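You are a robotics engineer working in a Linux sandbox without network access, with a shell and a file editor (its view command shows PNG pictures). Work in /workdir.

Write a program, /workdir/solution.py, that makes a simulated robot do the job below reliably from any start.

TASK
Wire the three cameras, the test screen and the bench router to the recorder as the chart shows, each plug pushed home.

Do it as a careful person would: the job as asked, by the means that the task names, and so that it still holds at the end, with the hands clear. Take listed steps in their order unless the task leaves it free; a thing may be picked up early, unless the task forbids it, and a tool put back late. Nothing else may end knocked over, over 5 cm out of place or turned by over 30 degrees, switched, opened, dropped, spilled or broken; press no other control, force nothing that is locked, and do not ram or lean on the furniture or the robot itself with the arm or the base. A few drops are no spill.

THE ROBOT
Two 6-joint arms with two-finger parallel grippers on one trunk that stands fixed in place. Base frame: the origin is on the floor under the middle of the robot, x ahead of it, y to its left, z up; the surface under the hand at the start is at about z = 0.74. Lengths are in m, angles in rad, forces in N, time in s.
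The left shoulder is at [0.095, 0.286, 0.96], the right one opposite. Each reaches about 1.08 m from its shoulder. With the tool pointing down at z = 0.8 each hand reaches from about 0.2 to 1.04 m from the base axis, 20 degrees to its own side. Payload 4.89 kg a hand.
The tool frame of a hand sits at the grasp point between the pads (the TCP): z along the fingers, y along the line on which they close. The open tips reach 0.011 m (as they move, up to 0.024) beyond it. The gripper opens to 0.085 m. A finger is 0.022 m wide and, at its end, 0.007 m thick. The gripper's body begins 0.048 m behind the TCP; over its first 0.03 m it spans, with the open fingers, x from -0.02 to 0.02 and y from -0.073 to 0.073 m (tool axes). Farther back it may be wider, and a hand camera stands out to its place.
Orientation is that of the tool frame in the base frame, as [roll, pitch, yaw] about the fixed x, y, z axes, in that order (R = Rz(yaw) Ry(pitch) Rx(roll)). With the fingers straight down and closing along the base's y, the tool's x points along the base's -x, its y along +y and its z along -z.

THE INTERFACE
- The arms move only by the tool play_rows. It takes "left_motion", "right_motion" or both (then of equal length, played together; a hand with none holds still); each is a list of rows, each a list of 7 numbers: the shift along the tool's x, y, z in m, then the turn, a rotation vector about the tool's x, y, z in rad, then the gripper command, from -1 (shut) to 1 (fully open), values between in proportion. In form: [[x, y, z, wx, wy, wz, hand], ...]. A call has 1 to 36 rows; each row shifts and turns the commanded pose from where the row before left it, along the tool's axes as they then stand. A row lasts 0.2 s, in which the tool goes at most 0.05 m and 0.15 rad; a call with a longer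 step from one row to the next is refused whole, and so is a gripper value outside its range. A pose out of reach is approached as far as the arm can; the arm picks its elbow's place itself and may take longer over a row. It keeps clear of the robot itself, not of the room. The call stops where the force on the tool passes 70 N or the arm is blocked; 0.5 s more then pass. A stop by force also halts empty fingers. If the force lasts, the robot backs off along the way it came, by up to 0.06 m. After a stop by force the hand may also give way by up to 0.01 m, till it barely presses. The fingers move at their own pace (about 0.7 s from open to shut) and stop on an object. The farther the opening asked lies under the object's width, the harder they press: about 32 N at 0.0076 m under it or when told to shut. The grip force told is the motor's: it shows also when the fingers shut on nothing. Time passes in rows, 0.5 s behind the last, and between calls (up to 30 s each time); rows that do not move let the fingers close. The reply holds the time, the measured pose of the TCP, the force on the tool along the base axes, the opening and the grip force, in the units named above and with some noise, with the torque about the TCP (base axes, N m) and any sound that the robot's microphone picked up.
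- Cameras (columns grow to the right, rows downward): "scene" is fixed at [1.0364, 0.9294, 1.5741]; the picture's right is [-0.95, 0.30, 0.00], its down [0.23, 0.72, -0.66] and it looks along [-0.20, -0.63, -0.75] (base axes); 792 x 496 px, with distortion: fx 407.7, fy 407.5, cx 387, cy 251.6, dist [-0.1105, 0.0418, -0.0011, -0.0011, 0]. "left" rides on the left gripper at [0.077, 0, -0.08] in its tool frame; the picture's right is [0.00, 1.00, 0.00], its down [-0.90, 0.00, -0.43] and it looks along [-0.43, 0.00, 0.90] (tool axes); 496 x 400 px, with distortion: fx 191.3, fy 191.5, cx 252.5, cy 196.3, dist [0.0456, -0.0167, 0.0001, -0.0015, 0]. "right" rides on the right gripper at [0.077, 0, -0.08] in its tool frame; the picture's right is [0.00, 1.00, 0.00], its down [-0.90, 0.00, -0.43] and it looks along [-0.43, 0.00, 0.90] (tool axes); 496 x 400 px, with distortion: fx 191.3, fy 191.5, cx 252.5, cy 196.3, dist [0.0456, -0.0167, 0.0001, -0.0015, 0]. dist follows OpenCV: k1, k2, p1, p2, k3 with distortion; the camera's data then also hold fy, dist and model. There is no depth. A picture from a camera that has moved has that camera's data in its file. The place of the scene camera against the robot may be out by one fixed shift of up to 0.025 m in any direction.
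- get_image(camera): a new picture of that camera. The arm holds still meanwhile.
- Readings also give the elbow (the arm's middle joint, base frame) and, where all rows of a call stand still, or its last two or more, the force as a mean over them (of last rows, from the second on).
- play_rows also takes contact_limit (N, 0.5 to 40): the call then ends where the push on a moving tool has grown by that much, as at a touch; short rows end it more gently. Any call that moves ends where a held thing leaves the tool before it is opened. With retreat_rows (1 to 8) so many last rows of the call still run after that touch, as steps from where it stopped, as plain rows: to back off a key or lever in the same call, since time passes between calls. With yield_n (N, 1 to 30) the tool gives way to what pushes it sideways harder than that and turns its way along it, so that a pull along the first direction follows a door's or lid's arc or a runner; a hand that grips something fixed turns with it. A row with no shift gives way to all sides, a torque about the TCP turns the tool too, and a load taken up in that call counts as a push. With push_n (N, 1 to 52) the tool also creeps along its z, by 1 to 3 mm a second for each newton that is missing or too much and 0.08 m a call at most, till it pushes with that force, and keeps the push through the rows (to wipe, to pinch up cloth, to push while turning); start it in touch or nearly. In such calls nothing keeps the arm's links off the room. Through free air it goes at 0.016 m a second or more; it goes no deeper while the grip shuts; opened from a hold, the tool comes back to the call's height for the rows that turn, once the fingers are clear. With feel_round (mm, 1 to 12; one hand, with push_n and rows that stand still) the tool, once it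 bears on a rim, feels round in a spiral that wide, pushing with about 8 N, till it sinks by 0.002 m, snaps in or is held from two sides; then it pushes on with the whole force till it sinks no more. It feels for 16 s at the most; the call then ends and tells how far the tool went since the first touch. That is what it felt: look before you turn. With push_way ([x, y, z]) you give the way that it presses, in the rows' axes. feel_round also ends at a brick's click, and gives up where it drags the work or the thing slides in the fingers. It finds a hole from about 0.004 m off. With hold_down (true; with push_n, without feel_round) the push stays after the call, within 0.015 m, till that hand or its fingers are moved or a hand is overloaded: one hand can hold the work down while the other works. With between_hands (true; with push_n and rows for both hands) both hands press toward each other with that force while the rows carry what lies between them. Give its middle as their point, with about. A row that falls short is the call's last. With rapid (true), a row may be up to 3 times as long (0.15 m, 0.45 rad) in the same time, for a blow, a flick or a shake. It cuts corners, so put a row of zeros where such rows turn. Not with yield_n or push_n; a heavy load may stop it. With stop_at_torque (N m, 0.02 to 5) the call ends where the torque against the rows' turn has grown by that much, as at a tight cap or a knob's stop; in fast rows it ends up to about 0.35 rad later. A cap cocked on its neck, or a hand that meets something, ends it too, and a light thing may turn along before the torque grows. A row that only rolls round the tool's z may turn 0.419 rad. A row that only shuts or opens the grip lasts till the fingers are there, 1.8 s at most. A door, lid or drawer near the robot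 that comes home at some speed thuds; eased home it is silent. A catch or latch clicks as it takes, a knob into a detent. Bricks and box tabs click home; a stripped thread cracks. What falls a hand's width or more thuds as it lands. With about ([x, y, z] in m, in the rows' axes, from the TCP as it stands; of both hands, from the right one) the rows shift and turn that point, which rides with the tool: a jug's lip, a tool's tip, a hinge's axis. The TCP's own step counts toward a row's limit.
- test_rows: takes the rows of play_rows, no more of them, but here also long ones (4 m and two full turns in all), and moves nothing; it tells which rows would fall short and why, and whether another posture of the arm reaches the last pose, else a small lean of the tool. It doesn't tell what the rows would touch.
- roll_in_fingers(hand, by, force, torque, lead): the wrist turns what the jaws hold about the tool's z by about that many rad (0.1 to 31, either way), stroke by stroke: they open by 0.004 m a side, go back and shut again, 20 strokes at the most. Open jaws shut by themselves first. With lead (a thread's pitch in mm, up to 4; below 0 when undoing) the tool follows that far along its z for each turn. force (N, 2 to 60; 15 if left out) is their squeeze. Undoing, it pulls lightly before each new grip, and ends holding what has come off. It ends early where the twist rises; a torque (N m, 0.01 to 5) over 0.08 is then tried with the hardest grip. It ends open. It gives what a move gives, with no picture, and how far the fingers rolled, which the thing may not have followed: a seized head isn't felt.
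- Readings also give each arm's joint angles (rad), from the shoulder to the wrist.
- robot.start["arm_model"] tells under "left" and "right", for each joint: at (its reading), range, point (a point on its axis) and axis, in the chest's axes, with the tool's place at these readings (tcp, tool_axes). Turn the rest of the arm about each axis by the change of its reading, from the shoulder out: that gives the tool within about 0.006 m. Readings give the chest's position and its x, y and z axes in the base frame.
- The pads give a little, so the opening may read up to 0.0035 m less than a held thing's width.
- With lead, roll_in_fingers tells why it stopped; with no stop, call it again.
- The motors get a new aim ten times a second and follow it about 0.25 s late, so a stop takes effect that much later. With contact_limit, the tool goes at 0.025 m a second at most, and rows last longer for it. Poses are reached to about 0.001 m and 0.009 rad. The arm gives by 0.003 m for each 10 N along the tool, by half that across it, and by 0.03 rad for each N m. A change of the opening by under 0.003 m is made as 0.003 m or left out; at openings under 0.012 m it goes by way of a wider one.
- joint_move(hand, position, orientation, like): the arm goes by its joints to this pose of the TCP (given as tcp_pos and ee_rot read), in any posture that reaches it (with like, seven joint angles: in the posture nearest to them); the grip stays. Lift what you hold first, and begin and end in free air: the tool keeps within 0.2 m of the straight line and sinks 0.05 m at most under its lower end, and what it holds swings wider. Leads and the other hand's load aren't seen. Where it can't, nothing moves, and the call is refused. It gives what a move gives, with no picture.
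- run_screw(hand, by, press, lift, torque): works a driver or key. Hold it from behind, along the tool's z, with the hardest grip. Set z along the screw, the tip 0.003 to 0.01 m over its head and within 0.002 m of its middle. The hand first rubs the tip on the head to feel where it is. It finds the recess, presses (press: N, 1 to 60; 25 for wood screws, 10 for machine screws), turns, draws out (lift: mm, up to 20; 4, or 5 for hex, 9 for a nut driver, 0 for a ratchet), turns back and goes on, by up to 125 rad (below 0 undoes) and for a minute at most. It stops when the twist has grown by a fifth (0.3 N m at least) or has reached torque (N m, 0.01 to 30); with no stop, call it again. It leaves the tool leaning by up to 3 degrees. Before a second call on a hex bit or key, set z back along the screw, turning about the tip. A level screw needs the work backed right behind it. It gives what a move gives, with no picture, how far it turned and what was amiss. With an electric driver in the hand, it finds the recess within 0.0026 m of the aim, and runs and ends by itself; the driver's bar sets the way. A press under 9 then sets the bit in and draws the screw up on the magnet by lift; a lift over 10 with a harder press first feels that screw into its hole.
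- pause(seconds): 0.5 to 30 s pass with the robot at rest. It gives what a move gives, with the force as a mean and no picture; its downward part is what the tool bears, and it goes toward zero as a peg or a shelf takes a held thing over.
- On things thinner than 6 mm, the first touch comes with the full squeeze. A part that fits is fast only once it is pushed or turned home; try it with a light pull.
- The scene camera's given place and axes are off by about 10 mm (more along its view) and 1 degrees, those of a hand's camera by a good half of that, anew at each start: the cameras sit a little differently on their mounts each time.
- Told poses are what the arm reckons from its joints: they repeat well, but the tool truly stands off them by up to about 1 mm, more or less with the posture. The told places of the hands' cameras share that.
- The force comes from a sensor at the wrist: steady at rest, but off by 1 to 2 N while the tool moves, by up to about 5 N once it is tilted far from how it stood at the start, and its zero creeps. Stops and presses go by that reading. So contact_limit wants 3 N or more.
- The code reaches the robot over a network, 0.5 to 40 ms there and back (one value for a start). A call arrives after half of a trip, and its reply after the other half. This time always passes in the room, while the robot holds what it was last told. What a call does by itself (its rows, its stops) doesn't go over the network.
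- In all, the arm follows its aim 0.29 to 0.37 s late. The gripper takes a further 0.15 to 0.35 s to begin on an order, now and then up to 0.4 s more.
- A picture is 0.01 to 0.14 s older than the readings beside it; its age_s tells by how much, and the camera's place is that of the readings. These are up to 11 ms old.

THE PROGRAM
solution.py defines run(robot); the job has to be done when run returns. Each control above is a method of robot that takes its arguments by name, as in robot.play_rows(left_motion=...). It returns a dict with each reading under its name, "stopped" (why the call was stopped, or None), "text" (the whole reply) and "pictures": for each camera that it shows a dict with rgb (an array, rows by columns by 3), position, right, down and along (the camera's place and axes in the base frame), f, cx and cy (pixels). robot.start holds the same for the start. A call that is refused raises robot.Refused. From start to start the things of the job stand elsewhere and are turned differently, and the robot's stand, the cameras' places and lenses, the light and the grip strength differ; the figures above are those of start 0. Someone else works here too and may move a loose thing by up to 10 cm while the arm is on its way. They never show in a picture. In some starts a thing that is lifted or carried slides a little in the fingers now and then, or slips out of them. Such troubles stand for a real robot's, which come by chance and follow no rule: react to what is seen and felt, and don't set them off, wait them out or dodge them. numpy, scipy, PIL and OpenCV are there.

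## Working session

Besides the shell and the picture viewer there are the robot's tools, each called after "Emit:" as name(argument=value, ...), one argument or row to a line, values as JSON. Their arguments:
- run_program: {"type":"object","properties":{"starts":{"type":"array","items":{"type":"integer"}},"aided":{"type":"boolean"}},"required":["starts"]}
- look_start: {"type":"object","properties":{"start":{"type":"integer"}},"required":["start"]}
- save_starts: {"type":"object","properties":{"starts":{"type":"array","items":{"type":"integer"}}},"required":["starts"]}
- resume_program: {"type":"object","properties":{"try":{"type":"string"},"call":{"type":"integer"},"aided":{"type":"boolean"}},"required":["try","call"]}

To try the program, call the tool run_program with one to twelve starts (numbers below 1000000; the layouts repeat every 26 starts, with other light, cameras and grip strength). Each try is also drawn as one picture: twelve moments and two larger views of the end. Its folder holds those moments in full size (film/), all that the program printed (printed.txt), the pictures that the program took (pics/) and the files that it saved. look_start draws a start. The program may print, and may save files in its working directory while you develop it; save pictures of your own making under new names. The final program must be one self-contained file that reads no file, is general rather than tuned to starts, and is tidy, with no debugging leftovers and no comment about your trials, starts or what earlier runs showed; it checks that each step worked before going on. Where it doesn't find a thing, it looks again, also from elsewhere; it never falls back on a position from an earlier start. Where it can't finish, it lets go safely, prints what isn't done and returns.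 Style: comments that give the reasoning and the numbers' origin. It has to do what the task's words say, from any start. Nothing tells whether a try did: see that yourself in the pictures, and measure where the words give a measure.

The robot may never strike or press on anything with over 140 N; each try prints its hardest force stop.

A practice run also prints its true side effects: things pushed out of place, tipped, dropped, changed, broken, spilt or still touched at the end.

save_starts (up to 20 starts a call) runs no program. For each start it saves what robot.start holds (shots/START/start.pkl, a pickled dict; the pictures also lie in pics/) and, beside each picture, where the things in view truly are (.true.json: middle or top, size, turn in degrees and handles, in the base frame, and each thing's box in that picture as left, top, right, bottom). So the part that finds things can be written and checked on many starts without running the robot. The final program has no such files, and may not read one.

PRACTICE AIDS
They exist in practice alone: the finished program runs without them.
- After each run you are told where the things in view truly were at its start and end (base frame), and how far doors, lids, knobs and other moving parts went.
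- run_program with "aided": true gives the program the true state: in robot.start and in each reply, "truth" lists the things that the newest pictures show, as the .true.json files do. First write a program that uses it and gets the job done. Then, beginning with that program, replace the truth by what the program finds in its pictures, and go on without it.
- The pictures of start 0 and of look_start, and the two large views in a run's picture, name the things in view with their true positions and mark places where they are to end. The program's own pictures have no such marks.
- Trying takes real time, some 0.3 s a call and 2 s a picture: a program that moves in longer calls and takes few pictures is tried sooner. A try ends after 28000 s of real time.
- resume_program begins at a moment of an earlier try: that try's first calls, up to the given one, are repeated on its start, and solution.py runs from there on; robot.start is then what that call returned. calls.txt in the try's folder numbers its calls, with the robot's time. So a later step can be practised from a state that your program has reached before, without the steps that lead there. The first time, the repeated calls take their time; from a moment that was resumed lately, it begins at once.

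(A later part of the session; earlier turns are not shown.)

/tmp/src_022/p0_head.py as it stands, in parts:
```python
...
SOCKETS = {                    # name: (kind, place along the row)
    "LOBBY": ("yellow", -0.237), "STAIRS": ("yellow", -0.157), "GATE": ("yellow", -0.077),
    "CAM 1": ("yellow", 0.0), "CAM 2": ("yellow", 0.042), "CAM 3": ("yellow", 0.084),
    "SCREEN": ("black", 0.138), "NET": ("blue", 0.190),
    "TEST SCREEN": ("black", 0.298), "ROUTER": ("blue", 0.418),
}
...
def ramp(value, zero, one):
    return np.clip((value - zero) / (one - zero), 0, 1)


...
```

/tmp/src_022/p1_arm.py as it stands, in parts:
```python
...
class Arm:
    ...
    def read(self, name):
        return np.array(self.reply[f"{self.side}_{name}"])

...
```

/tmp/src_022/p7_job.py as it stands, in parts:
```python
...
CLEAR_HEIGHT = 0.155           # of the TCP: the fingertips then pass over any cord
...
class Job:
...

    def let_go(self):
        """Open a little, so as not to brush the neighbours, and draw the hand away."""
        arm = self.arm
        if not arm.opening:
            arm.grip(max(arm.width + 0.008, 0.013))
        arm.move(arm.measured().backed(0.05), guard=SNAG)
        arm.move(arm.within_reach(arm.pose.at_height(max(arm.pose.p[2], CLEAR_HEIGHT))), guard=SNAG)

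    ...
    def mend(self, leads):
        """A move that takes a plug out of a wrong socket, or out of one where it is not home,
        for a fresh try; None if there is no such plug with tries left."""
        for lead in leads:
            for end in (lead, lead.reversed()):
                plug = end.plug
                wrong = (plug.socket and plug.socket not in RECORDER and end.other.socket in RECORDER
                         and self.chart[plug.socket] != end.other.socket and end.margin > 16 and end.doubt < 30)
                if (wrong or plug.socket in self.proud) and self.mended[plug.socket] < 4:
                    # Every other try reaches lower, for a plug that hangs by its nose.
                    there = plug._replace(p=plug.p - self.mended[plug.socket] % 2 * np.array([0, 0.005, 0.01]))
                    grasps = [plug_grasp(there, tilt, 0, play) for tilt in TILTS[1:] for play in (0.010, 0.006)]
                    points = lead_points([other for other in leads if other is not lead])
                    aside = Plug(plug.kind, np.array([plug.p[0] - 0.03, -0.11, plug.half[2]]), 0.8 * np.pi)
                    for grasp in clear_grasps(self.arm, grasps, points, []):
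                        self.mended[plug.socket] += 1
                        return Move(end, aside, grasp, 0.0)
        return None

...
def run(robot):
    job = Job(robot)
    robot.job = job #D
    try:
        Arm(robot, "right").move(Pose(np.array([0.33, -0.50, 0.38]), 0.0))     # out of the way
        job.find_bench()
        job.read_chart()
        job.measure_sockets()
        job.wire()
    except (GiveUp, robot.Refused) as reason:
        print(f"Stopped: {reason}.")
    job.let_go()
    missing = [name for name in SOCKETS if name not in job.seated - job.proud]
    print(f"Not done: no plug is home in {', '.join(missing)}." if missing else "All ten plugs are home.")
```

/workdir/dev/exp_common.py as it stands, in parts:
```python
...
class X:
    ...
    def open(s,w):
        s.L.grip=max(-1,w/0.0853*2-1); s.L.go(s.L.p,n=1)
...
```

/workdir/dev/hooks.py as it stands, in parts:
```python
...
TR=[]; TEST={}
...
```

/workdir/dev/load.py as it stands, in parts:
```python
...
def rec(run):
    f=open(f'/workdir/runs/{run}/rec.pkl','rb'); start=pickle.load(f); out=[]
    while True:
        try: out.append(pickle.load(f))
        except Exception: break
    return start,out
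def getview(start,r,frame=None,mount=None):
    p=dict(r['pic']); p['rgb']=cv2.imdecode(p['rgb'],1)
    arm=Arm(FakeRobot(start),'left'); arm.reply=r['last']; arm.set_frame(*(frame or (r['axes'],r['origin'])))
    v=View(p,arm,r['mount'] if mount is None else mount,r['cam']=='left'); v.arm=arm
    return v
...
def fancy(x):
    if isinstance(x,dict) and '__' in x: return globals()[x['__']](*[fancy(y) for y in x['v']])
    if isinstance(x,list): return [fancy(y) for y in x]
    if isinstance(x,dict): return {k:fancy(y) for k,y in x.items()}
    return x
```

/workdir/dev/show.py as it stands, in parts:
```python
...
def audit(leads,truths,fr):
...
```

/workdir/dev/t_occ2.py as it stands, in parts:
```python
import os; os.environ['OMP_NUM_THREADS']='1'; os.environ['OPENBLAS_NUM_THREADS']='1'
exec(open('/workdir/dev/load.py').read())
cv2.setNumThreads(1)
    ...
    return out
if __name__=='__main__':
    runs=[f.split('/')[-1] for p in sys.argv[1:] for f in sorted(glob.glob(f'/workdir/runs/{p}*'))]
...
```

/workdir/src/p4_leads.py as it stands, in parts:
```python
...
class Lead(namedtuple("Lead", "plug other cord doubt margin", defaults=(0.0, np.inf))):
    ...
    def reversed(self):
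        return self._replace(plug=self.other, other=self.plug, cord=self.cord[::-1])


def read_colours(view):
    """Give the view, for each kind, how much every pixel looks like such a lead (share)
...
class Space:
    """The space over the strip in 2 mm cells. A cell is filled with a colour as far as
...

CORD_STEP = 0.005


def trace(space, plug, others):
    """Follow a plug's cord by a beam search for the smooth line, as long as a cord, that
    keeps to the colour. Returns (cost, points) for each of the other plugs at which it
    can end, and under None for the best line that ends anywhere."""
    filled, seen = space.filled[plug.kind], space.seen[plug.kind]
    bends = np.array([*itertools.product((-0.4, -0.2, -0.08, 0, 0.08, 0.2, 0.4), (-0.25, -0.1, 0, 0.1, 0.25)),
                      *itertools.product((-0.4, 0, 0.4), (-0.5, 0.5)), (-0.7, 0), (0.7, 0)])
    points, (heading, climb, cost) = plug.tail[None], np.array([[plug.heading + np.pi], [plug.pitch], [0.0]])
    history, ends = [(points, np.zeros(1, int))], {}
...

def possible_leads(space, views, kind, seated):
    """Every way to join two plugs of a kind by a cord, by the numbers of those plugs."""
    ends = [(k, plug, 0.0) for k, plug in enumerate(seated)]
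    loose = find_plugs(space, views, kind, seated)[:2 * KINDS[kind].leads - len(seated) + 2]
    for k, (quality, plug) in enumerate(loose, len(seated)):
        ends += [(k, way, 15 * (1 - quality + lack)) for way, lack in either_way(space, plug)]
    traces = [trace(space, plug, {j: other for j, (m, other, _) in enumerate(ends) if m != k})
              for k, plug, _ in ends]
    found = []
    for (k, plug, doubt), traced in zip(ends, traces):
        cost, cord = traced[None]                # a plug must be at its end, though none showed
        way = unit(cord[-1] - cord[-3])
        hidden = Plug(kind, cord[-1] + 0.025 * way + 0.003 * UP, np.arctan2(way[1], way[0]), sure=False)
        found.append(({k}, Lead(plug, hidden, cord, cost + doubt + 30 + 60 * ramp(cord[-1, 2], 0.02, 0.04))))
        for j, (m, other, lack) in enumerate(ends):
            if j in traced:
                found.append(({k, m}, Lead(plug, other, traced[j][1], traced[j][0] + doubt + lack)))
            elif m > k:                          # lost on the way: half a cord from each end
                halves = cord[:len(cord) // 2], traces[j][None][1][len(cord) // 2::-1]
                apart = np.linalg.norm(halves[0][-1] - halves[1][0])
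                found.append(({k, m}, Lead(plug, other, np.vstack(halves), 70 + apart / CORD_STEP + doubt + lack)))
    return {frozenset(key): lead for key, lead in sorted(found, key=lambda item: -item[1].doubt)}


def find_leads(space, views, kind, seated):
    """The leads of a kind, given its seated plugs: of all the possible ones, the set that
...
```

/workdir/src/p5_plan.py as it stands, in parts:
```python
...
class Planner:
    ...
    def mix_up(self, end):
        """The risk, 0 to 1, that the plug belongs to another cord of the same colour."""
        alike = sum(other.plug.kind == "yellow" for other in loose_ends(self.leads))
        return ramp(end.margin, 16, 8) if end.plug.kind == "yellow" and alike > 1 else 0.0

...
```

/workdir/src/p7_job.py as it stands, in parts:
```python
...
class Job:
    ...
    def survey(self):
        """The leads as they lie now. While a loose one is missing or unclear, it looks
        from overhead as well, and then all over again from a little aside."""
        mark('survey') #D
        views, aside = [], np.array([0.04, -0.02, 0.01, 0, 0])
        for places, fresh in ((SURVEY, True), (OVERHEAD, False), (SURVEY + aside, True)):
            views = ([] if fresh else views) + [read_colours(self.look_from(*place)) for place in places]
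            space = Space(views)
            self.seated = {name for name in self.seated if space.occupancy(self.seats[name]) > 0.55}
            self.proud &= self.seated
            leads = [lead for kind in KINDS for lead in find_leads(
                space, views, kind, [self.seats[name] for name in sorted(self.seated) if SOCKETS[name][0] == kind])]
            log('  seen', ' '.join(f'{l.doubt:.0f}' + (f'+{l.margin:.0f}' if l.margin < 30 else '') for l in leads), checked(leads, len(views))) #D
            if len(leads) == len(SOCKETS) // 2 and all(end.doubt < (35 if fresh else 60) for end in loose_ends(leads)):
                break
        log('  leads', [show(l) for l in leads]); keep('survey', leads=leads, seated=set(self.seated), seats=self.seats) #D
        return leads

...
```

```bash
cd /workdir; cat > dev/t_pair.py <<'E'
import os; os.environ['OMP_NUM_THREADS']='1'; os.environ['OPENBLAS_NUM_THREADS']='1'
exec(open('/workdir/dev/load.py').read())
cv2.setNumThreads(1)
from multiprocessing import Pool
SRC=open('/workdir/src/p4_leads.py').read(); TR=SRC[SRC.index('def trace'):SRC.index('def possible_leads')]
VAR=eval(os.environ.get('VAR','[[]]'))
def one(arg):
    run,_,which=arg.partition(':'); start,R=rec(run); cur=[]; S=[]; out=[]
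    for r in R:
        if r.get('tag')=='survey': cur.append(r)
        elif r.get('note')=='survey': S.append((cur,r)); cur=[]
    for n in [int(a) for a in which.split(',') if a] or range(len(S)):
        C,r=S[n]; C=C[:8]; views=[read_colours(getview(start,c)) for c in C]; sp=Space(views); seats=fancy(r['seats']); s=f'{run[-9:]}:{n}'
        for v in VAR:
            t=TR
            for a,b in v: assert a in t,a; t=t.replace(a,b)
            exec(t,globals()); t0=time.time()
            L=find_leads(sp,views,'yellow',[seats[k] for k in sorted(r['seated']) if SOCKETS[k][0]=='yellow'])
            L=sorted([l if l.plug.p[0]>l.other.p[0] else l.reversed() for l in L],key=lambda l:l.plug.p[0])
            s+=' | '+''.join(map(str,np.argsort([l.other.p[0] for l in L])))+' '+' '.join(f'{l.doubt:.0f}' for l in L)+f' +{min(l.margin for l in L):.0f}'+(' MIS' if 'MISPAIR' in audit(L,[c['truth'] for c in C],(r['axes'],r['origin'])) else '')+f' {time.time()-t0:.0f}s'
        out.append(s)
    return '\n'.join(out)
if __name__=='__main__':
    with Pool(2) as p:
        for o in p.imap(one,sys.argv[1:]): print(o,flush=True)
E
VAR='[[],[("rank < 40","rank < 100"),("[:500]","[:1200]"),("[:12000]","[:30000]")],[("rank < 40","rank < 20"),("[:500]","[:1000]"),("[:12000]","[:40000]"),("/ 0.012","/ 0.006")],[("rank < 40","rank < 40"),("[:500]","[:1000]"),("[:12000]","[:40000]")]]' timeout 560 python dev/t_pair.py 014_start8:12,13,14,15 022_start2010:10,14,18,19,21,23,24,27,32 011_start1:2 019_start1006:1,2 020_start1038:12,20,24
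```

```text
14_start8:12 | 102 13 7 7 +20 3s | 102 11 7 7 +20 6s | 102 11 8 7 +21 6s | 102 13 7 7 +20 6s
14_start8:13 | 102 14 8 7 +19 4s | 102 13 8 7 +15 8s | 102 12 8 7 +15 8s | 102 14 8 7 +15 8s
14_start8:14 | 012 24 18 7 +32 MIS 4s | 102 12 8 7 +13 8s | 102 12 8 7 +14 8s | 102 13 8 7 +18 8s
14_start8:15 | 102 10 6 8 +36 3s | 102 11 6 8 +35 6s | 102 11 6 8 +43 6s | 102 10 6 8 +36 6s
start2010:10 | 120 31 9 8 +146 2s | 120 26 9 8 +150 5s | 120 100 9 8 +92 5s | 120 31 9 8 +153 5s
start2010:14 | 120 31 8 9 +27 2s | 120 24 8 9 +33 5s | 120 24 8 9 +33 6s | 120 28 8 9 +27 6s
start2010:18 | 102 20 19 11 +55 3s | 102 19 19 11 +23 7s | 102 20 19 11 +3 8s | 102 20 19 11 +1 8s
start2010:19 | 102 27 10 10 +10 3s | 102 23 10 10 +12 8s | 102 22 10 10 +13 8s | 102 27 10 10 +9 7s
start2010:21 | 102 24 10 10 +14 3s | 102 22 10 10 +12 7s | 102 23 10 10 +9 7s | 102 24 10 10 +14 7s
start2010:23 | 102 40 10 11 +34 3s | 102 22 10 11 +12 7s | 102 23 10 11 +13 7s | 102 30 10 11 +12 8s
start2010:24 | 102 21 17 10 +9 3s | 102 17 17 10 +8 7s | 102 18 17 10 +9 8s | 012 27 10 10 +2 7s
start2010:27 | 021 17 20 10 +12 3s | 021 16 20 10 +6 7s | 021 17 20 10 +33 8s | 021 17 20 10 +2 8s
start2010:32 | 120 92 9 11 +46 3s | 120 91 9 11 +39 6s | 120 90 9 11 +38 6s | 120 91 9 11 +45 6s
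11_start1:2 | 102 12 9 11 +11 4s | 102 12 9 11 +13 8s | 102 12 9 11 +10 8s | 102 12 9 11 +11 9s
start1006:1 | 012 9 7 7 +11 3s | 012 9 7 8 +10 6s | 012 9 7 7 +10 6s | 012 9 7 7 +11 6s
start1006:2 | 120 8 8 7 +6 3s | 120 8 8 7 +4 7s | 120 8 8 7 +6 8s | 120 8 8 7 +6 8s
start1038:12 | 210 10 11 10 +23 3s | 210 9 11 10 +10 6s | 210 9 11 10 +11 6s | 210 10 11 10 +19 6s
start1038:20 | 120 12 11 8 +18 3s | 120 12 11 8 +18 6s | 120 12 11 8 +22 7s | 120 12 11 8 +28 6s
start1038:24 | 120 18 11 9 +1 3s | 120 17 10 9 +4 7s | 120 19 11 9 +2 7s | 120 16 11 9 +4 7s
```

```bash
cd /workdir; sed -i 's/rank < 40/rank < 100/; s/\[:500\]/[:1200]/; s/\[:12000\]/[:30000]/' src/p4_leads.py; grep -n "rank < 100\|30000" src/p4_leads.py; python dev/t_pair.py $(cd runs; ls -d 014* 019* 013_start1? 011_start[1-7]) > /tmp/pair.txt 2>&1; wc -l /tmp/pair.txt
```

```text
275:        order = np.argsort(cost)[:30000]
283:        keep = order[np.sort(by_block[rank < 100])][:1200]
Still running in the background as job /tmp/bash_jobs.1000/732aa815ee1a (pid 7899).
```

```bash
cd /workdir; wc -l /tmp/pair.txt; grep -c MIS /tmp/pair.txt; grep -E "MIS|\+([0-9]|1[0-9]) " /tmp/pair.txt
```

```text
436 /tmp/pair.txt
4
11_start1:2 | 102 12 9 11 +13 8s
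11_start2:8 | 120 9 6 8 +9 5s
11_start2:9 | 120 9 5 8 +12 5s
11_start3:1 | 012 21 13 13 +19 5s
11_start3:2 | 012 15 15 12 +12 6s
11_start4:4 | 102 13 23 13 +8 5s
11_start4:5 | 201 13 12 19 +7 6s
11_start5:4 | 012 6 6 5 +18 7s
11_start6:1 | 102 15 8 11 +4 MIS 9s
11_start6:2 | 012 11 10 12 +1 7s
11_start6:3 | 012 12 10 10 +1 MIS 9s
11_start6:8 | 021 11 10 15 +9 9s
11_start7:4 | 201 6 7 9 +5 6s
3_start10:1 | 012 10 8 15 +4 MIS 7s
3_start10:9 | 120 9 7 7 +12 5s
3_start11:1 | 012 11 14 14 +15 6s
3_start11:10 | 120 9 8 10 +4 5s
3_start12:2 | 012 8 10 6 +15 6s
3_start12:5 | 102 7 6 7 +13 5s
3_start15:1 | 012 5 6 6 +11 7s
3_start15:10 | 120 9 7 7 +7 5s
3_start17:1 | 012 6 7 7 +18 5s
3_start17:2 | 012 6 7 9 +17 5s
4_start18:1 | 012 13 7 8 +10 6s
4_start18:2 | 120 11 13 7 +5 7s
4_start20:0 | 012 6 6 4 +8 7s
4_start21:1 | 102 13 10 8 +5 MIS 6s
4_start21:5 | 012 8 7 6 +7 8s
4_start22:8 | 120 8 7 8 +9 5s
4_start22:9 | 120 9 6 8 +6 7s
4_start22:10 | 120 9 6 8 +9 5s
4_start23:10 | 120 10 15 12 +7 6s
4_start25:4 | 012 8 9 7 +10 6s
14_start8:13 | 102 13 8 7 +15 8s
14_start8:14 | 102 12 8 7 +13 8s
start1006:1 | 012 9 7 8 +10 6s
start1006:2 | 120 8 8 7 +4 8s
start1035:3 | 102 12 16 12 +11 9s
start1035:7 | 120 10 12 12 +9 8s
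start1035:8 | 120 10 13 12 +8 6s
start1035:9 | 120 10 13 12 +9 6s
start1040:9 | 120 8 9 8 +12 6s
start1040:10 | 120 9 8 8 +17 6s
start1040:11 | 120 9 8 7 +18 6s
```

```bash
cd /workdir; python - <<'E'
def sub(p,a,b):
    s=open(p).read(); assert s.count(a)==1,(p,a); open(p,'w').write(s.replace(a,b))
sub('src/p5_plan.py','ramp(end.margin, 16, 8)','ramp(end.margin, CLEAR_MARGIN, CLEAR_MARGIN / 2)')
sub('src/p7_job.py','''                         and self.chart[plug.socket] != end.other.socket and end.margin > 16 and end.doubt < 30)''',
'''                         and self.chart[plug.socket] != end.other.socket
                         and end.margin > CLEAR_MARGIN and end.doubt < 30)''')
sub('src/p4_leads.py','''CORD_STEP = 0.005
''','''CORD_STEP = 0.005
CLEAR_MARGIN = 10.0            # what the whole of a well seen cord costs
''')
sub('src/p7_job.py','''    job.let_go()
    missing''','''    job.let_go(height=0.32)                      # about as high as the hands began
    missing''')
sub('src/p7_job.py','def let_go(self):','def let_go(self, height=CLEAR_HEIGHT):')
sub('src/p7_job.py','max(arm.pose.p[2], CLEAR_HEIGHT)','max(arm.pose.p[2], height)')
E
cat src/p3_bench.py; ./build.sh; python -c "print([(s,s%26) for s in (2998,3024,3004,3014,3001,3012,2996,2992)])"
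```

```text
# ------------------------------------------------------------------ finding the sockets

def find_strip(views):
    """Middle and heading of the strip of table where the leads lie, or None. The leads
    are the only thin yellow or blue lines that are a hand's span long on the table."""
    cell = 0.003
    grid = plane_grid(0.003 * UP, level(0), level(FACING), np.arange(0.15, 1.3, cell), np.arange(-1, 1, cell))
    pieces = []
    for view, kind in itertools.product(views, ("yellow", "blue")):
        tint = blur(view.tint[kind], 0.7)
        thin = cv2.morphologyEx(tint, cv2.MORPH_TOPHAT, disc(7))
        thin *= (cv2.medianBlur(view.grey, 5) > 0.55) & (abs(blur(tint, 6)) < 0.2)
        found = sample(thin, view.pixels(grid)) > 0.12
        labels, _ = ndimage.label(found, np.ones((3, 3)))
        for k, box in enumerate(ndimage.find_objects(labels)):
            points = grid[box][labels[box] == k + 1]
            length = np.linalg.norm(np.ptp(points, axis=0))
            if length > 0.15 and len(points) * cell ** 2 < 0.03 * length:
                pieces.append((points.mean(0), np.linalg.eigh(np.cov(points.T))[1][:, 2], length))
    if not pieces:
        return None
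    middles, ways, lengths = map(np.array, zip(*pieces))
    # The leads lie side by side: keep the largest group of pieces along one line.
    along = np.array([(abs(ways @ way) > 0.9) & (abs(np.cross(middles - middle, way)[:, 2]) < 0.17)
                      for middle, way, _ in pieces])
    best = np.argmax(along @ lengths ** 2)
    weights = along[best] * lengths ** 2
    middle = weights @ middles / weights.sum() * [1, 1, 0]
    way = (weights * np.sign(ways @ ways[best])) @ ways
    return middle, np.arctan2(way[1], way[0])


def find_row(view):
    """Origin and heading of the row of sockets in a picture, or None: the line of yellow
    spots at socket height whose spacing is that of the six video sockets."""
    tint = view.tint["yellow"] / (blur(view.grey, 4) + 0.4)
    smooth = blur(tint, 3.0)
    xx, yy, xy = (cv2.Sobel(smooth, -1, *order) for order in ((2, 0), (0, 2), (1, 1)))
    roundness = -(xx + yy) / 2 - np.hypot((xx - yy) / 2, xy)     # zero along a cord
    spots = view.on_plane(peaks(roundness, 7, 0.012)[:60].reshape(-1, 2), SOCKET_HEIGHT)
    spots = spots[:, 0] + 1j * spots[:, 1]
    places = np.array([x for kind, x in SOCKETS.values() if kind == "yellow"])
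    best, found = 3.9, None                                      # five good spots or more
    for a, b in itertools.permutations(spots, 2):
        for i, j in ((0, 4), (1, 5), (0, 3), (2, 5)):
            way = (b - a) / (places[j] - places[i])
            origin = a - way * places[i]
            # The camera's own error changes the scale by a few percent.
            if abs(abs(way) - 1) < 0.08 and ((complex(*view.p[:2]) - origin) / way).imag < 0:
                miss = abs(origin + way * places[:, None] - spots).min(1)
                score = np.maximum(1 - (miss / 0.007) ** 2, 0).sum()
                if score > best:
                    best, found = score, (np.array([origin.real, origin.imag, 0.0]), np.angle(way))
    return found


def see_socket(view, kind, centre, search):
    """The pixel of a socket's middle, or None. Its rim is a yellow ring 15.5 mm across or
    a grey or blue frame of 23.5 x 15 mm, matched in a square-on image of the front."""
    cell = 0.0005
    sight = view.p - centre
    if -sight[1] < 0.35 * np.linalg.norm(sight) or np.linalg.norm(sight) > 0.42:
        return None
    x, z = np.meshgrid(np.arange(-30, 31) * cell, np.arange(-20, 21) * cell)
    if kind == "yellow":
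        rim = (np.hypot(x, z) < 0.00775) & (np.hypot(x, z) > 0.00325)
    else:
        hole = (0.0075, 0.003) if kind == "black" else (0.0065, 0.0045)
        rim = (abs(x) < 0.01175) & (abs(z) < 0.0076) & ((abs(x) > hole[0]) | (abs(z) > hole[1]))
    more = int(search / cell)
    grid = plane_grid(centre, level(0), UP, np.arange(-30 - more, 31 + more) * cell,
                      np.arange(-20 - more, 21 + more) * cell)
    pixels = view.pixels(grid)
    if sample(view.clear, pixels[more:-more, more:-more]).min() < 0.5:
        return None
    patch = sample(view.grey if kind == "black" else view.tint[kind], pixels)
    softness = 0.8 * np.linalg.norm(sight) / view.K[0, 0] / cell
    match = cv2.matchTemplate(patch, blur(rim.astype(np.float32), softness), cv2.TM_CCOEFF_NORMED)
    row, col = np.unravel_index(match.argmax(), match.shape)
    if match[row, col] < 0.75 or not (0 < row < 2 * more and 0 < col < 2 * more):
        return None
    shift = [col - more + summit(*match[row, col - 1:col + 2]), 0,
             row - more + summit(*match[row - 1:row + 2, col])]
    return view.pixels(centre + np.array(shift) * cell)


def adjust(views, arm, mount, sockets, search):
    """Bundle adjustment: the sockets' places and the camera's seat on its mount that best
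    explain where the sockets show. Returns both, and how often each socket was seen."""
    kinds = [kind for kind, _ in SOCKETS.values()]
    nominal = np.array([(x, 0.0, SOCKET_HEIGHT) for _, x in SOCKETS.values()])
    sightings = []
    for view in views:
        view.place(arm.axes, arm.origin, mount)
        seen = {k: see_socket(view, kinds[k], centre, search) for k, centre in enumerate(sockets)}
        seen = {k: pixel for k, pixel in seen.items() if pixel is not None}
        if seen:
            sightings.append((view, list(seen), np.array(list(seen.values()))))

    def misfit(q):
        places = q[9:].reshape(-1, 3)
        row = nominal @ turned("Z", q[8]).T + [q[6], q[7], 0]
        # In standard deviations: the mount's stated error, 2 mm for a socket against the
        # row's drawing, 0.3 pixels for a sighting.
        parts = [q[:3] / 0.006, q[3:6] / 0.01, (places - row).ravel() / 0.002]
        for view, which, pixels in sightings:
            view.place(arm.axes, arm.origin, q[:6])
            parts.append((view.pixels(places[which]) - pixels).ravel() / 0.3)
        return np.concatenate(parts)

    q = least_squares(misfit, np.r_[mount, 0, 0, 0, sockets.ravel()], loss="soft_l1", x_scale=0.001).x
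    counts = np.bincount([k for _, which, _ in sightings for k in which], minlength=len(kinds))
    return q[:6], q[9:].reshape(-1, 3), counts


# -------------------------------------------------------------------- reading the chart

def find_links(view):
    """The ends of the chart's three yellow lines, top row and left end first, or None.
    The hand's camera sees the chart upside down."""
    tint = blur(view.tint["yellow"], 0.6) / (blur(view.grey, 3) + 0.1)
    labels, _ = ndimage.label(cv2.morphologyEx(tint, cv2.MORPH_TOPHAT, np.ones((15, 1))) > 0.15, np.ones((3, 3)))
    lines = []
    for k, (rows, cols) in enumerate(ndimage.find_objects(labels)):
        if cols.stop - cols.start > max(35, 3 * (rows.stop - rows.start)):
            v, u = np.nonzero(labels == k + 1)
            ends = np.array([u.max(), u.min()])
            lines.append(np.c_[ends, np.polyval(np.polyfit(u, v, 1), ends)])
    for a, b, c in itertools.combinations(sorted(lines, key=lambda line: -line[:, 1].sum()), 3):
        length, spacing = np.linalg.norm(b[1] - b[0]), np.linalg.norm(a - c, axis=1).max() / 2
        if abs(a - 2 * b + c).max() < 0.1 * length and 0.15 < spacing / length < 0.5:
            return np.array([a, b, c])
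    return None


# The digits 1, 2 and 3 of a bold sans-serif type, as strokes in a box of 50 x 80.
DIGITS = ([(4, 16), (26, 0), (26, 80), (0, 80), (50, 80)],
          [(2, 16), (12, 2), (36, 2), (48, 14), (46, 32), (10, 62), (0, 80), (50, 80)],
          [(2, 14), (14, 1), (36, 1), (47, 12), (44, 30), (22, 38), (46, 47), (50, 66), (38, 79), (12, 79), (0, 66)])


def likeness(patch, strokes):
    """The best match of a digit, of any likely size and sharpness, within the patch."""
    drawn = cv2.polylines(np.zeros((120, 110), np.float32), [np.int32(strokes) + [30, 20]], False, 1, 16)
    shapes = (blur(cv2.resize(drawn, (width, height), interpolation=cv2.INTER_AREA), softness)
              for width, height, softness in itertools.product((38, 43, 48), (36, 40, 44, 48), (1.5, 3.0)))
    return max(cv2.matchTemplate(patch - blur(patch, 4), shape - blur(shape, 4), cv2.TM_CCOEFF_NORMED).max()
               for shape in shapes)


def chart_digits(view):
    """How much the label at the right end of each camera's line ends like 1, 2 and 3, as
    a 3 x 3 table; zeros if the chart does not show. The labels are white on black."""
    links, table = find_links(view), np.zeros((3, 3))
    if links is None:
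        return table
    down, lines = (links[2, 1] - links[0, 1]) / 2, np.linspace(-0.55, 0.55, 66)
    for row, (left, right) in enumerate(links):
        along = np.linspace(0.1, 1.4, 260)
        band = sample(view.grey, plane_grid(right, right - left, down, along, lines[13:53]))
        # The label ends at the white of the card, which is wider than any letter's stroke.
        broad = np.percentile(ndimage.grey_opening(band, (1, 13)), 12, axis=0)
        end = along[100 + np.argmax(broad[100:] > np.percentile(band[:, :100], [5, 98]).mean())]
        patch = sample(view.grey, plane_grid(right, right - left, down, end * np.linspace(0.62, 0.96, 68), lines))
        table[row] = [likeness(patch, strokes) for strokes in DIGITS]
    return table


1706 solution.py
[(2998, 8), (3024, 8), (3004, 14), (3014, 24), (3001, 11), (3012, 22), (2996, 6), (2992, 2)]
```

Emit:
run_program(
  starts=[2998,3024,3004,3014,3001,3012],
)

```text
start 2998: the program ran to its end; ended at 1454 s after 732 calls; force stops 0; side effects: none; picture: runs/023_start2998/film.png
truly, at the start (base frame, m): yellow video lead middle [0.795, 0.481, 0.743]; yellow video plug middle [0.914, 0.638, 0.746], turned -42.0 degrees; yellow video plug middle [0.665, 0.335, 0.746], turned 131.0 degrees; yellow video lead middle [0.87, 0.534, 0.744]; yellow video plug middle [1.006, 0.674, 0.746], turned -49.0 degrees; yellow video plug middle [0.708, 0.444, 0.747], turned 100.0 degrees; yellow video lead middle [0.716, 0.266, 0.744]; yellow video plug middle [0.87, 0.393, 0.746], turned -49.0 degrees; yellow video plug middle [0.561, 0.141, 0.747], turned 130.0 degrees; black screen lead middle [0.533, 0.157, 0.743]; black screen plug middle [0.675, 0.298, 0.746], turned -45.0 degrees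; black screen plug middle [0.392, 0.017, 0.746], turned 135.0 degrees; blue network lead middle [0.628, 0.156, 0.744]; blue network plug middle [0.783, 0.283, 0.747], turned -53.0 degrees; blue network plug middle [0.479, 0.021, 0.746], turned 133.0 degrees; caddy leaflet middle [0.828, -0.199, 0.873], turned 45.0 degrees
truly, at the end (base frame, m): yellow video lead middle [0.814, 0.431, 0.766]; yellow video plug middle [0.958, 0.449, 0.78], turned -135.0 degrees; yellow video plug middle [0.788, 0.279, 0.78], turned -135.0 degrees; yellow video lead middle [0.86, 0.464, 0.768]; yellow video plug middle [1.013, 0.506, 0.781], turned -132.0 degrees; yellow video plug middle [0.817, 0.309, 0.78], turned -136.0 degrees; yellow video lead middle [0.817, 0.452, 0.759]; yellow video plug middle [0.901, 0.393, 0.78], turned -135.0 degrees; yellow video plug middle [0.847, 0.338, 0.78], turned -135.0 degrees; black screen lead middle [0.63, 0.262, 0.76]; black screen plug middle [0.749, 0.241, 0.78], turned -135.0 degrees; black screen plug middle [0.636, 0.128, 0.78], turned -135.0 degrees; blue network lead middle [0.575, 0.193, 0.763]; blue network plug middle [0.714, 0.202, 0.78], turned -134.0 degrees; blue network plug middle [0.553, 0.041, 0.78], turned -135.0 degrees; sample lamp middle [1.333, 0.562, 0.888], turned -135.0 degrees
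All ten plugs are home.

start 3024: the program ran to its end; ended at 1692 s after 811 calls; force stops 0; side effects: none; picture: runs/023_start3024/film.png
truly, at the start (base frame, m): yellow video lead middle [0.795, 0.481, 0.743]; yellow video plug middle [0.914, 0.638, 0.746], turned -42.0 degrees; yellow video plug middle [0.665, 0.335, 0.746], turned 131.0 degrees; yellow video lead middle [0.87, 0.534, 0.744]; yellow video plug middle [1.006, 0.674, 0.746], turned -49.0 degrees; yellow video plug middle [0.708, 0.444, 0.747], turned 100.0 degrees; yellow video lead middle [0.716, 0.266, 0.744]; yellow video plug middle [0.87, 0.393, 0.746], turned -49.0 degrees; yellow video plug middle [0.561, 0.141, 0.747], turned 130.0 degrees; black screen lead middle [0.533, 0.157, 0.743]; black screen plug middle [0.675, 0.298, 0.746], turned -45.0 degrees; black screen plug middle [0.392, 0.017, 0.746], turned 135.0 degrees; blue network lead middle [0.628, 0.156, 0.744]; blue network plug middle [0.783, 0.283, 0.747], turned -53.0 degrees; blue network plug middle [0.479, 0.021, 0.746], turned 133.0 degrees
truly, at the end (base frame, m): yellow video lead middle [0.822, 0.43, 0.758]; yellow video plug middle [0.958, 0.449, 0.78], turned -135.0 degrees; yellow video plug middle [0.787, 0.279, 0.78], turned -135.0 degrees; yellow video lead middle [0.864, 0.463, 0.763]; yellow video plug middle [1.014, 0.506, 0.78], turned -135.0 degrees; yellow video plug middle [0.817, 0.309, 0.78], turned -136.0 degrees; yellow video lead middle [0.784, 0.409, 0.761]; yellow video plug middle [0.901, 0.393, 0.781], turned -35.0 degrees; yellow video plug middle [0.847, 0.338, 0.78], turned -95.0 degrees; black screen lead middle [0.63, 0.262, 0.76]; black screen plug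 middle [0.749, 0.241, 0.779], turned -135.0 degrees; black screen plug middle [0.636, 0.128, 0.78], turned -135.0 degrees; blue network lead middle [0.574, 0.193, 0.763]; blue network plug middle [0.714, 0.202, 0.78], turned -134.0 degrees; blue network plug middle [0.553, 0.041, 0.78], turned -135.0 degrees; sample lamp middle [1.333, 0.562, 0.888], turned -135.0 degrees
All ten plugs are home.

start 3004: the program ran to its end; ended at 1383 s after 706 calls; force stops 0; side effects: none; picture: runs/023_start3004/film.png
truly, at the start (base frame, m): yellow video lead middle [0.867, 0.546, 0.743]; yellow video plug middle [1.012, 0.683, 0.746], turned -47.0 degrees; yellow video plug middle [0.721, 0.41, 0.746], turned 133.0 degrees; yellow video lead middle [0.941, 0.469, 0.743]; yellow video plug middle [1.086, 0.606, 0.746], turned -47.0 degrees; yellow video plug middle [0.796, 0.332, 0.746], turned 133.0 degrees; yellow video lead middle [0.693, 0.28, 0.744]; yellow video plug middle [0.843, 0.411, 0.746], turned -48.0 degrees; yellow video plug middle [0.528, 0.171, 0.747], turned 116.0 degrees; black screen lead middle [0.545, 0.106, 0.743]; black screen plug middle [0.633, 0.286, 0.746], turned -18.0 degrees; black screen plug middle [0.427, -0.052, 0.746], turned 141.0 degrees; blue network lead middle [0.502, 0.211, 0.743]; blue network plug middle [0.638, 0.361, 0.746], turned -42.0 degrees; blue network plug middle [0.366, 0.061, 0.746], turned 138.0 degrees
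truly, at the end (base frame, m): yellow video lead middle [0.813, 0.431, 0.765]; yellow video plug middle [0.958, 0.449, 0.78], turned -134.0 degrees; yellow video plug middle [0.787, 0.28, 0.78], turned -135.0 degrees; yellow video lead middle [0.819, 0.452, 0.759]; yellow video plug middle [0.901, 0.393, 0.78], turned -135.0 degrees; yellow video plug middle [0.846, 0.338, 0.78], turned -134.0 degrees; yellow video lead middle [0.862, 0.464, 0.769]; yellow video plug middle [1.014, 0.506, 0.78], turned -135.0 degrees; yellow video plug middle [0.817, 0.309, 0.78], turned -136.0 degrees; black screen lead middle [0.629, 0.263, 0.758]; black screen plug middle [0.749, 0.241, 0.779], turned -136.0 degrees; black screen plug middle [0.636, 0.128, 0.779], turned -135.0 degrees; blue network lead middle [0.573, 0.192, 0.763]; blue network plug middle [0.714, 0.202, 0.78], turned -134.0 degrees; blue network plug middle [0.553, 0.041, 0.78], turned -135.0 degrees; sample lamp middle [1.333, 0.562, 0.888], turned -135.0 degrees
All ten plugs are home.

start 3014: the program ran to its end; ended at 1310 s after 687 calls; force stops 0; side effects: none; picture: runs/023_start3014/film.png
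truly, at the start (base frame, m): yellow video lead middle [0.934, 0.565, 0.744]; yellow video plug middle [1.09, 0.69, 0.746], turned -51.0 degrees; yellow video plug middle [0.772, 0.449, 0.746], turned 125.0 degrees; yellow video lead middle [0.882, 0.543, 0.743]; yellow video plug middle [0.999, 0.704, 0.746], turned -37.0 degrees; yellow video plug middle [0.763, 0.385, 0.746], turned 140.0 degrees; yellow video lead middle [0.734, 0.267, 0.743]; yellow video plug middle [0.875, 0.405, 0.746], turned -49.0 degrees; yellow video plug middle [0.581, 0.15, 0.746], turned 117.0 degrees; black screen lead middle [0.648, 0.165, 0.745]; black screen plug middle [0.781, 0.313, 0.746], turned -40.0 degrees; black screen plug middle [0.504, 0.03, 0.746], turned 131.0 degrees; blue network lead middle [0.517, 0.2, 0.743]; blue network plug middle [0.658, 0.346, 0.746], turned -44.0 degrees; blue network plug middle [0.377, 0.055, 0.746], turned 136.0 degrees
truly, at the end (base frame, m): yellow video lead middle [0.815, 0.429, 0.758]; yellow video plug middle [0.958, 0.45, 0.78], turned -135.0 degrees; yellow video plug middle [0.787, 0.279, 0.78], turned -135.0 degrees; yellow video lead middle [0.809, 0.45, 0.759]; yellow video plug middle [0.901, 0.393, 0.779], turned -135.0 degrees; yellow video plug middle [0.846, 0.339, 0.779], turned -135.0 degrees; yellow video lead middle [0.863, 0.464, 0.766]; yellow video plug middle [1.014, 0.506, 0.78], turned -135.0 degrees; yellow video plug middle [0.817, 0.309, 0.78], turned -136.0 degrees; black screen lead middle [0.629, 0.262, 0.759]; black screen plug middle [0.749, 0.241, 0.78], turned -135.0 degrees; black screen plug middle [0.636, 0.128, 0.78], turned -135.0 degrees; blue network lead middle [0.573, 0.192, 0.764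]; blue network plug middle [0.714, 0.202, 0.78], turned -134.0 degrees; blue network plug middle [0.553, 0.041, 0.78], turned -135.0 degrees; sample lamp middle [1.333, 0.563, 0.888], turned -135.0 degrees
All ten plugs are home.

start 3001: the program ran to its end; ended at 1191 s after 638 calls; force stops 0; side effects: none; picture: runs/023_start3001/film.png
truly, at the start (base frame, m): yellow video lead middle [0.79, 0.579, 0.743]; yellow video plug middle [0.938, 0.713, 0.746], turned -48.0 degrees; yellow video plug middle [0.642, 0.445, 0.746], turned 132.0 degrees; yellow video lead middle [0.87, 0.531, 0.744]; yellow video plug middle [1.03, 0.65, 0.746], turned -55.0 degrees; yellow video plug middle [0.711, 0.412, 0.746], turned 126.0 degrees; yellow video lead middle [0.765, 0.405, 0.744]; yellow video plug middle [0.919, 0.525, 0.747], turned -63.0 degrees; yellow video plug middle [0.631, 0.258, 0.747], turned 141.0 degrees; black screen lead middle [0.582, 0.228, 0.743]; black screen plug middle [0.749, 0.338, 0.746], turned -56.0 degrees; black screen plug middle [0.415, 0.119, 0.746], turned 123.0 degrees; blue network lead middle [0.481, 0.245, 0.743]; blue network plug middle [0.629, 0.383, 0.746], turned -47.0 degrees; blue network plug middle [0.333, 0.107, 0.746], turned 133.0 degrees; caddy leaflet middle [0.793, -0.164, 0.873], turned 45.0 degrees
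truly, at the end (base frame, m): yellow video lead middle [0.78, 0.464, 0.759]; yellow video plug middle [0.922, 0.485, 0.78], turned -135.0 degrees; yellow video plug middle [0.752, 0.314, 0.78], turned -135.0 degrees; yellow video lead middle [0.773, 0.484, 0.76]; yellow video plug middle [0.866, 0.428, 0.78], turned -135.0 degrees; yellow video plug middle [0.812, 0.374, 0.78], turned -135.0 degrees; yellow video lead middle [0.83, 0.497, 0.761]; yellow video plug middle [0.979, 0.541, 0.78], turned -135.0 degrees; yellow video plug middle [0.782, 0.344, 0.78], turned -135.0 degrees; black screen lead middle [0.595, 0.298, 0.759]; black screen plug middle [0.714, 0.276, 0.78], turned -135.0 degrees; black screen plug middle [0.601, 0.163, 0.78], turned -135.0 degrees; blue network lead middle [0.538, 0.228, 0.763]; blue network plug middle [0.679, 0.237, 0.78], turned -134.0 degrees; blue network plug middle [0.518, 0.076, 0.78], turned -135.0 degrees; sample lamp middle [1.298, 0.598, 0.888], turned -135.0 degrees
All ten plugs are home.

start 3012: the program ran to its end; ended at 1051 s after 580 calls; force stops 0; side effects: none; picture: runs/023_start3012/film.png
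truly, at the start (base frame, m): yellow video lead middle [0.866, 0.405, 0.743]; yellow video plug middle [1.027, 0.523, 0.746], turned -54.0 degrees; yellow video plug middle [0.704, 0.287, 0.746], turned 126.0 degrees; yellow video lead middle [0.924, 0.501, 0.743]; yellow video plug middle [1.071, 0.636, 0.746], turned -47.0 degrees; yellow video plug middle [0.777, 0.366, 0.746], turned 133.0 degrees; yellow video lead middle [0.754, 0.234, 0.743]; yellow video plug middle [0.894, 0.377, 0.746], turned -44.0 degrees; yellow video plug middle [0.614, 0.091, 0.746], turned 136.0 degrees; black screen lead middle [0.588, 0.111, 0.743]; black screen plug middle [0.733, 0.247, 0.746], turned -47.0 degrees; black screen plug middle [0.443, -0.026, 0.746], turned 133.0 degrees; blue network lead middle [0.522, 0.183, 0.743]; blue network plug middle [0.666, 0.325, 0.746], turned -46.0 degrees; blue network plug middle [0.377, 0.042, 0.746], turned 134.0 degrees
truly, at the end (base frame, m): yellow video lead middle [0.852, 0.394, 0.759]; yellow video plug middle [0.993, 0.414, 0.78], turned -135.0 degrees; yellow video plug middle [0.823, 0.244, 0.78], turned -136.0 degrees; yellow video lead middle [0.848, 0.415, 0.76]; yellow video plug middle [0.937, 0.357, 0.78], turned -135.0 degrees; yellow video plug middle [0.882, 0.303, 0.78], turned -135.0 degrees; yellow video lead middle [0.898, 0.428, 0.767]; yellow video plug middle [1.05, 0.471, 0.78], turned -135.0 degrees; yellow video plug middle [0.853, 0.273, 0.78], turned -135.0 degrees; black screen lead middle [0.665, 0.227, 0.759]; black screen plug middle [0.784, 0.206, 0.779], turned -136.0 degrees; black screen plug middle [0.671, 0.092, 0.78], turned -135.0 degrees; blue network lead middle [0.609, 0.157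, 0.763]; blue network plug middle [0.75, 0.167, 0.78], turned -135.0 degrees; blue network plug middle [0.589, 0.006, 0.78], turned -136.0 degrees; sample lamp middle [1.368, 0.527, 0.888], turned -135.0 degrees
All ten plugs are home.
```

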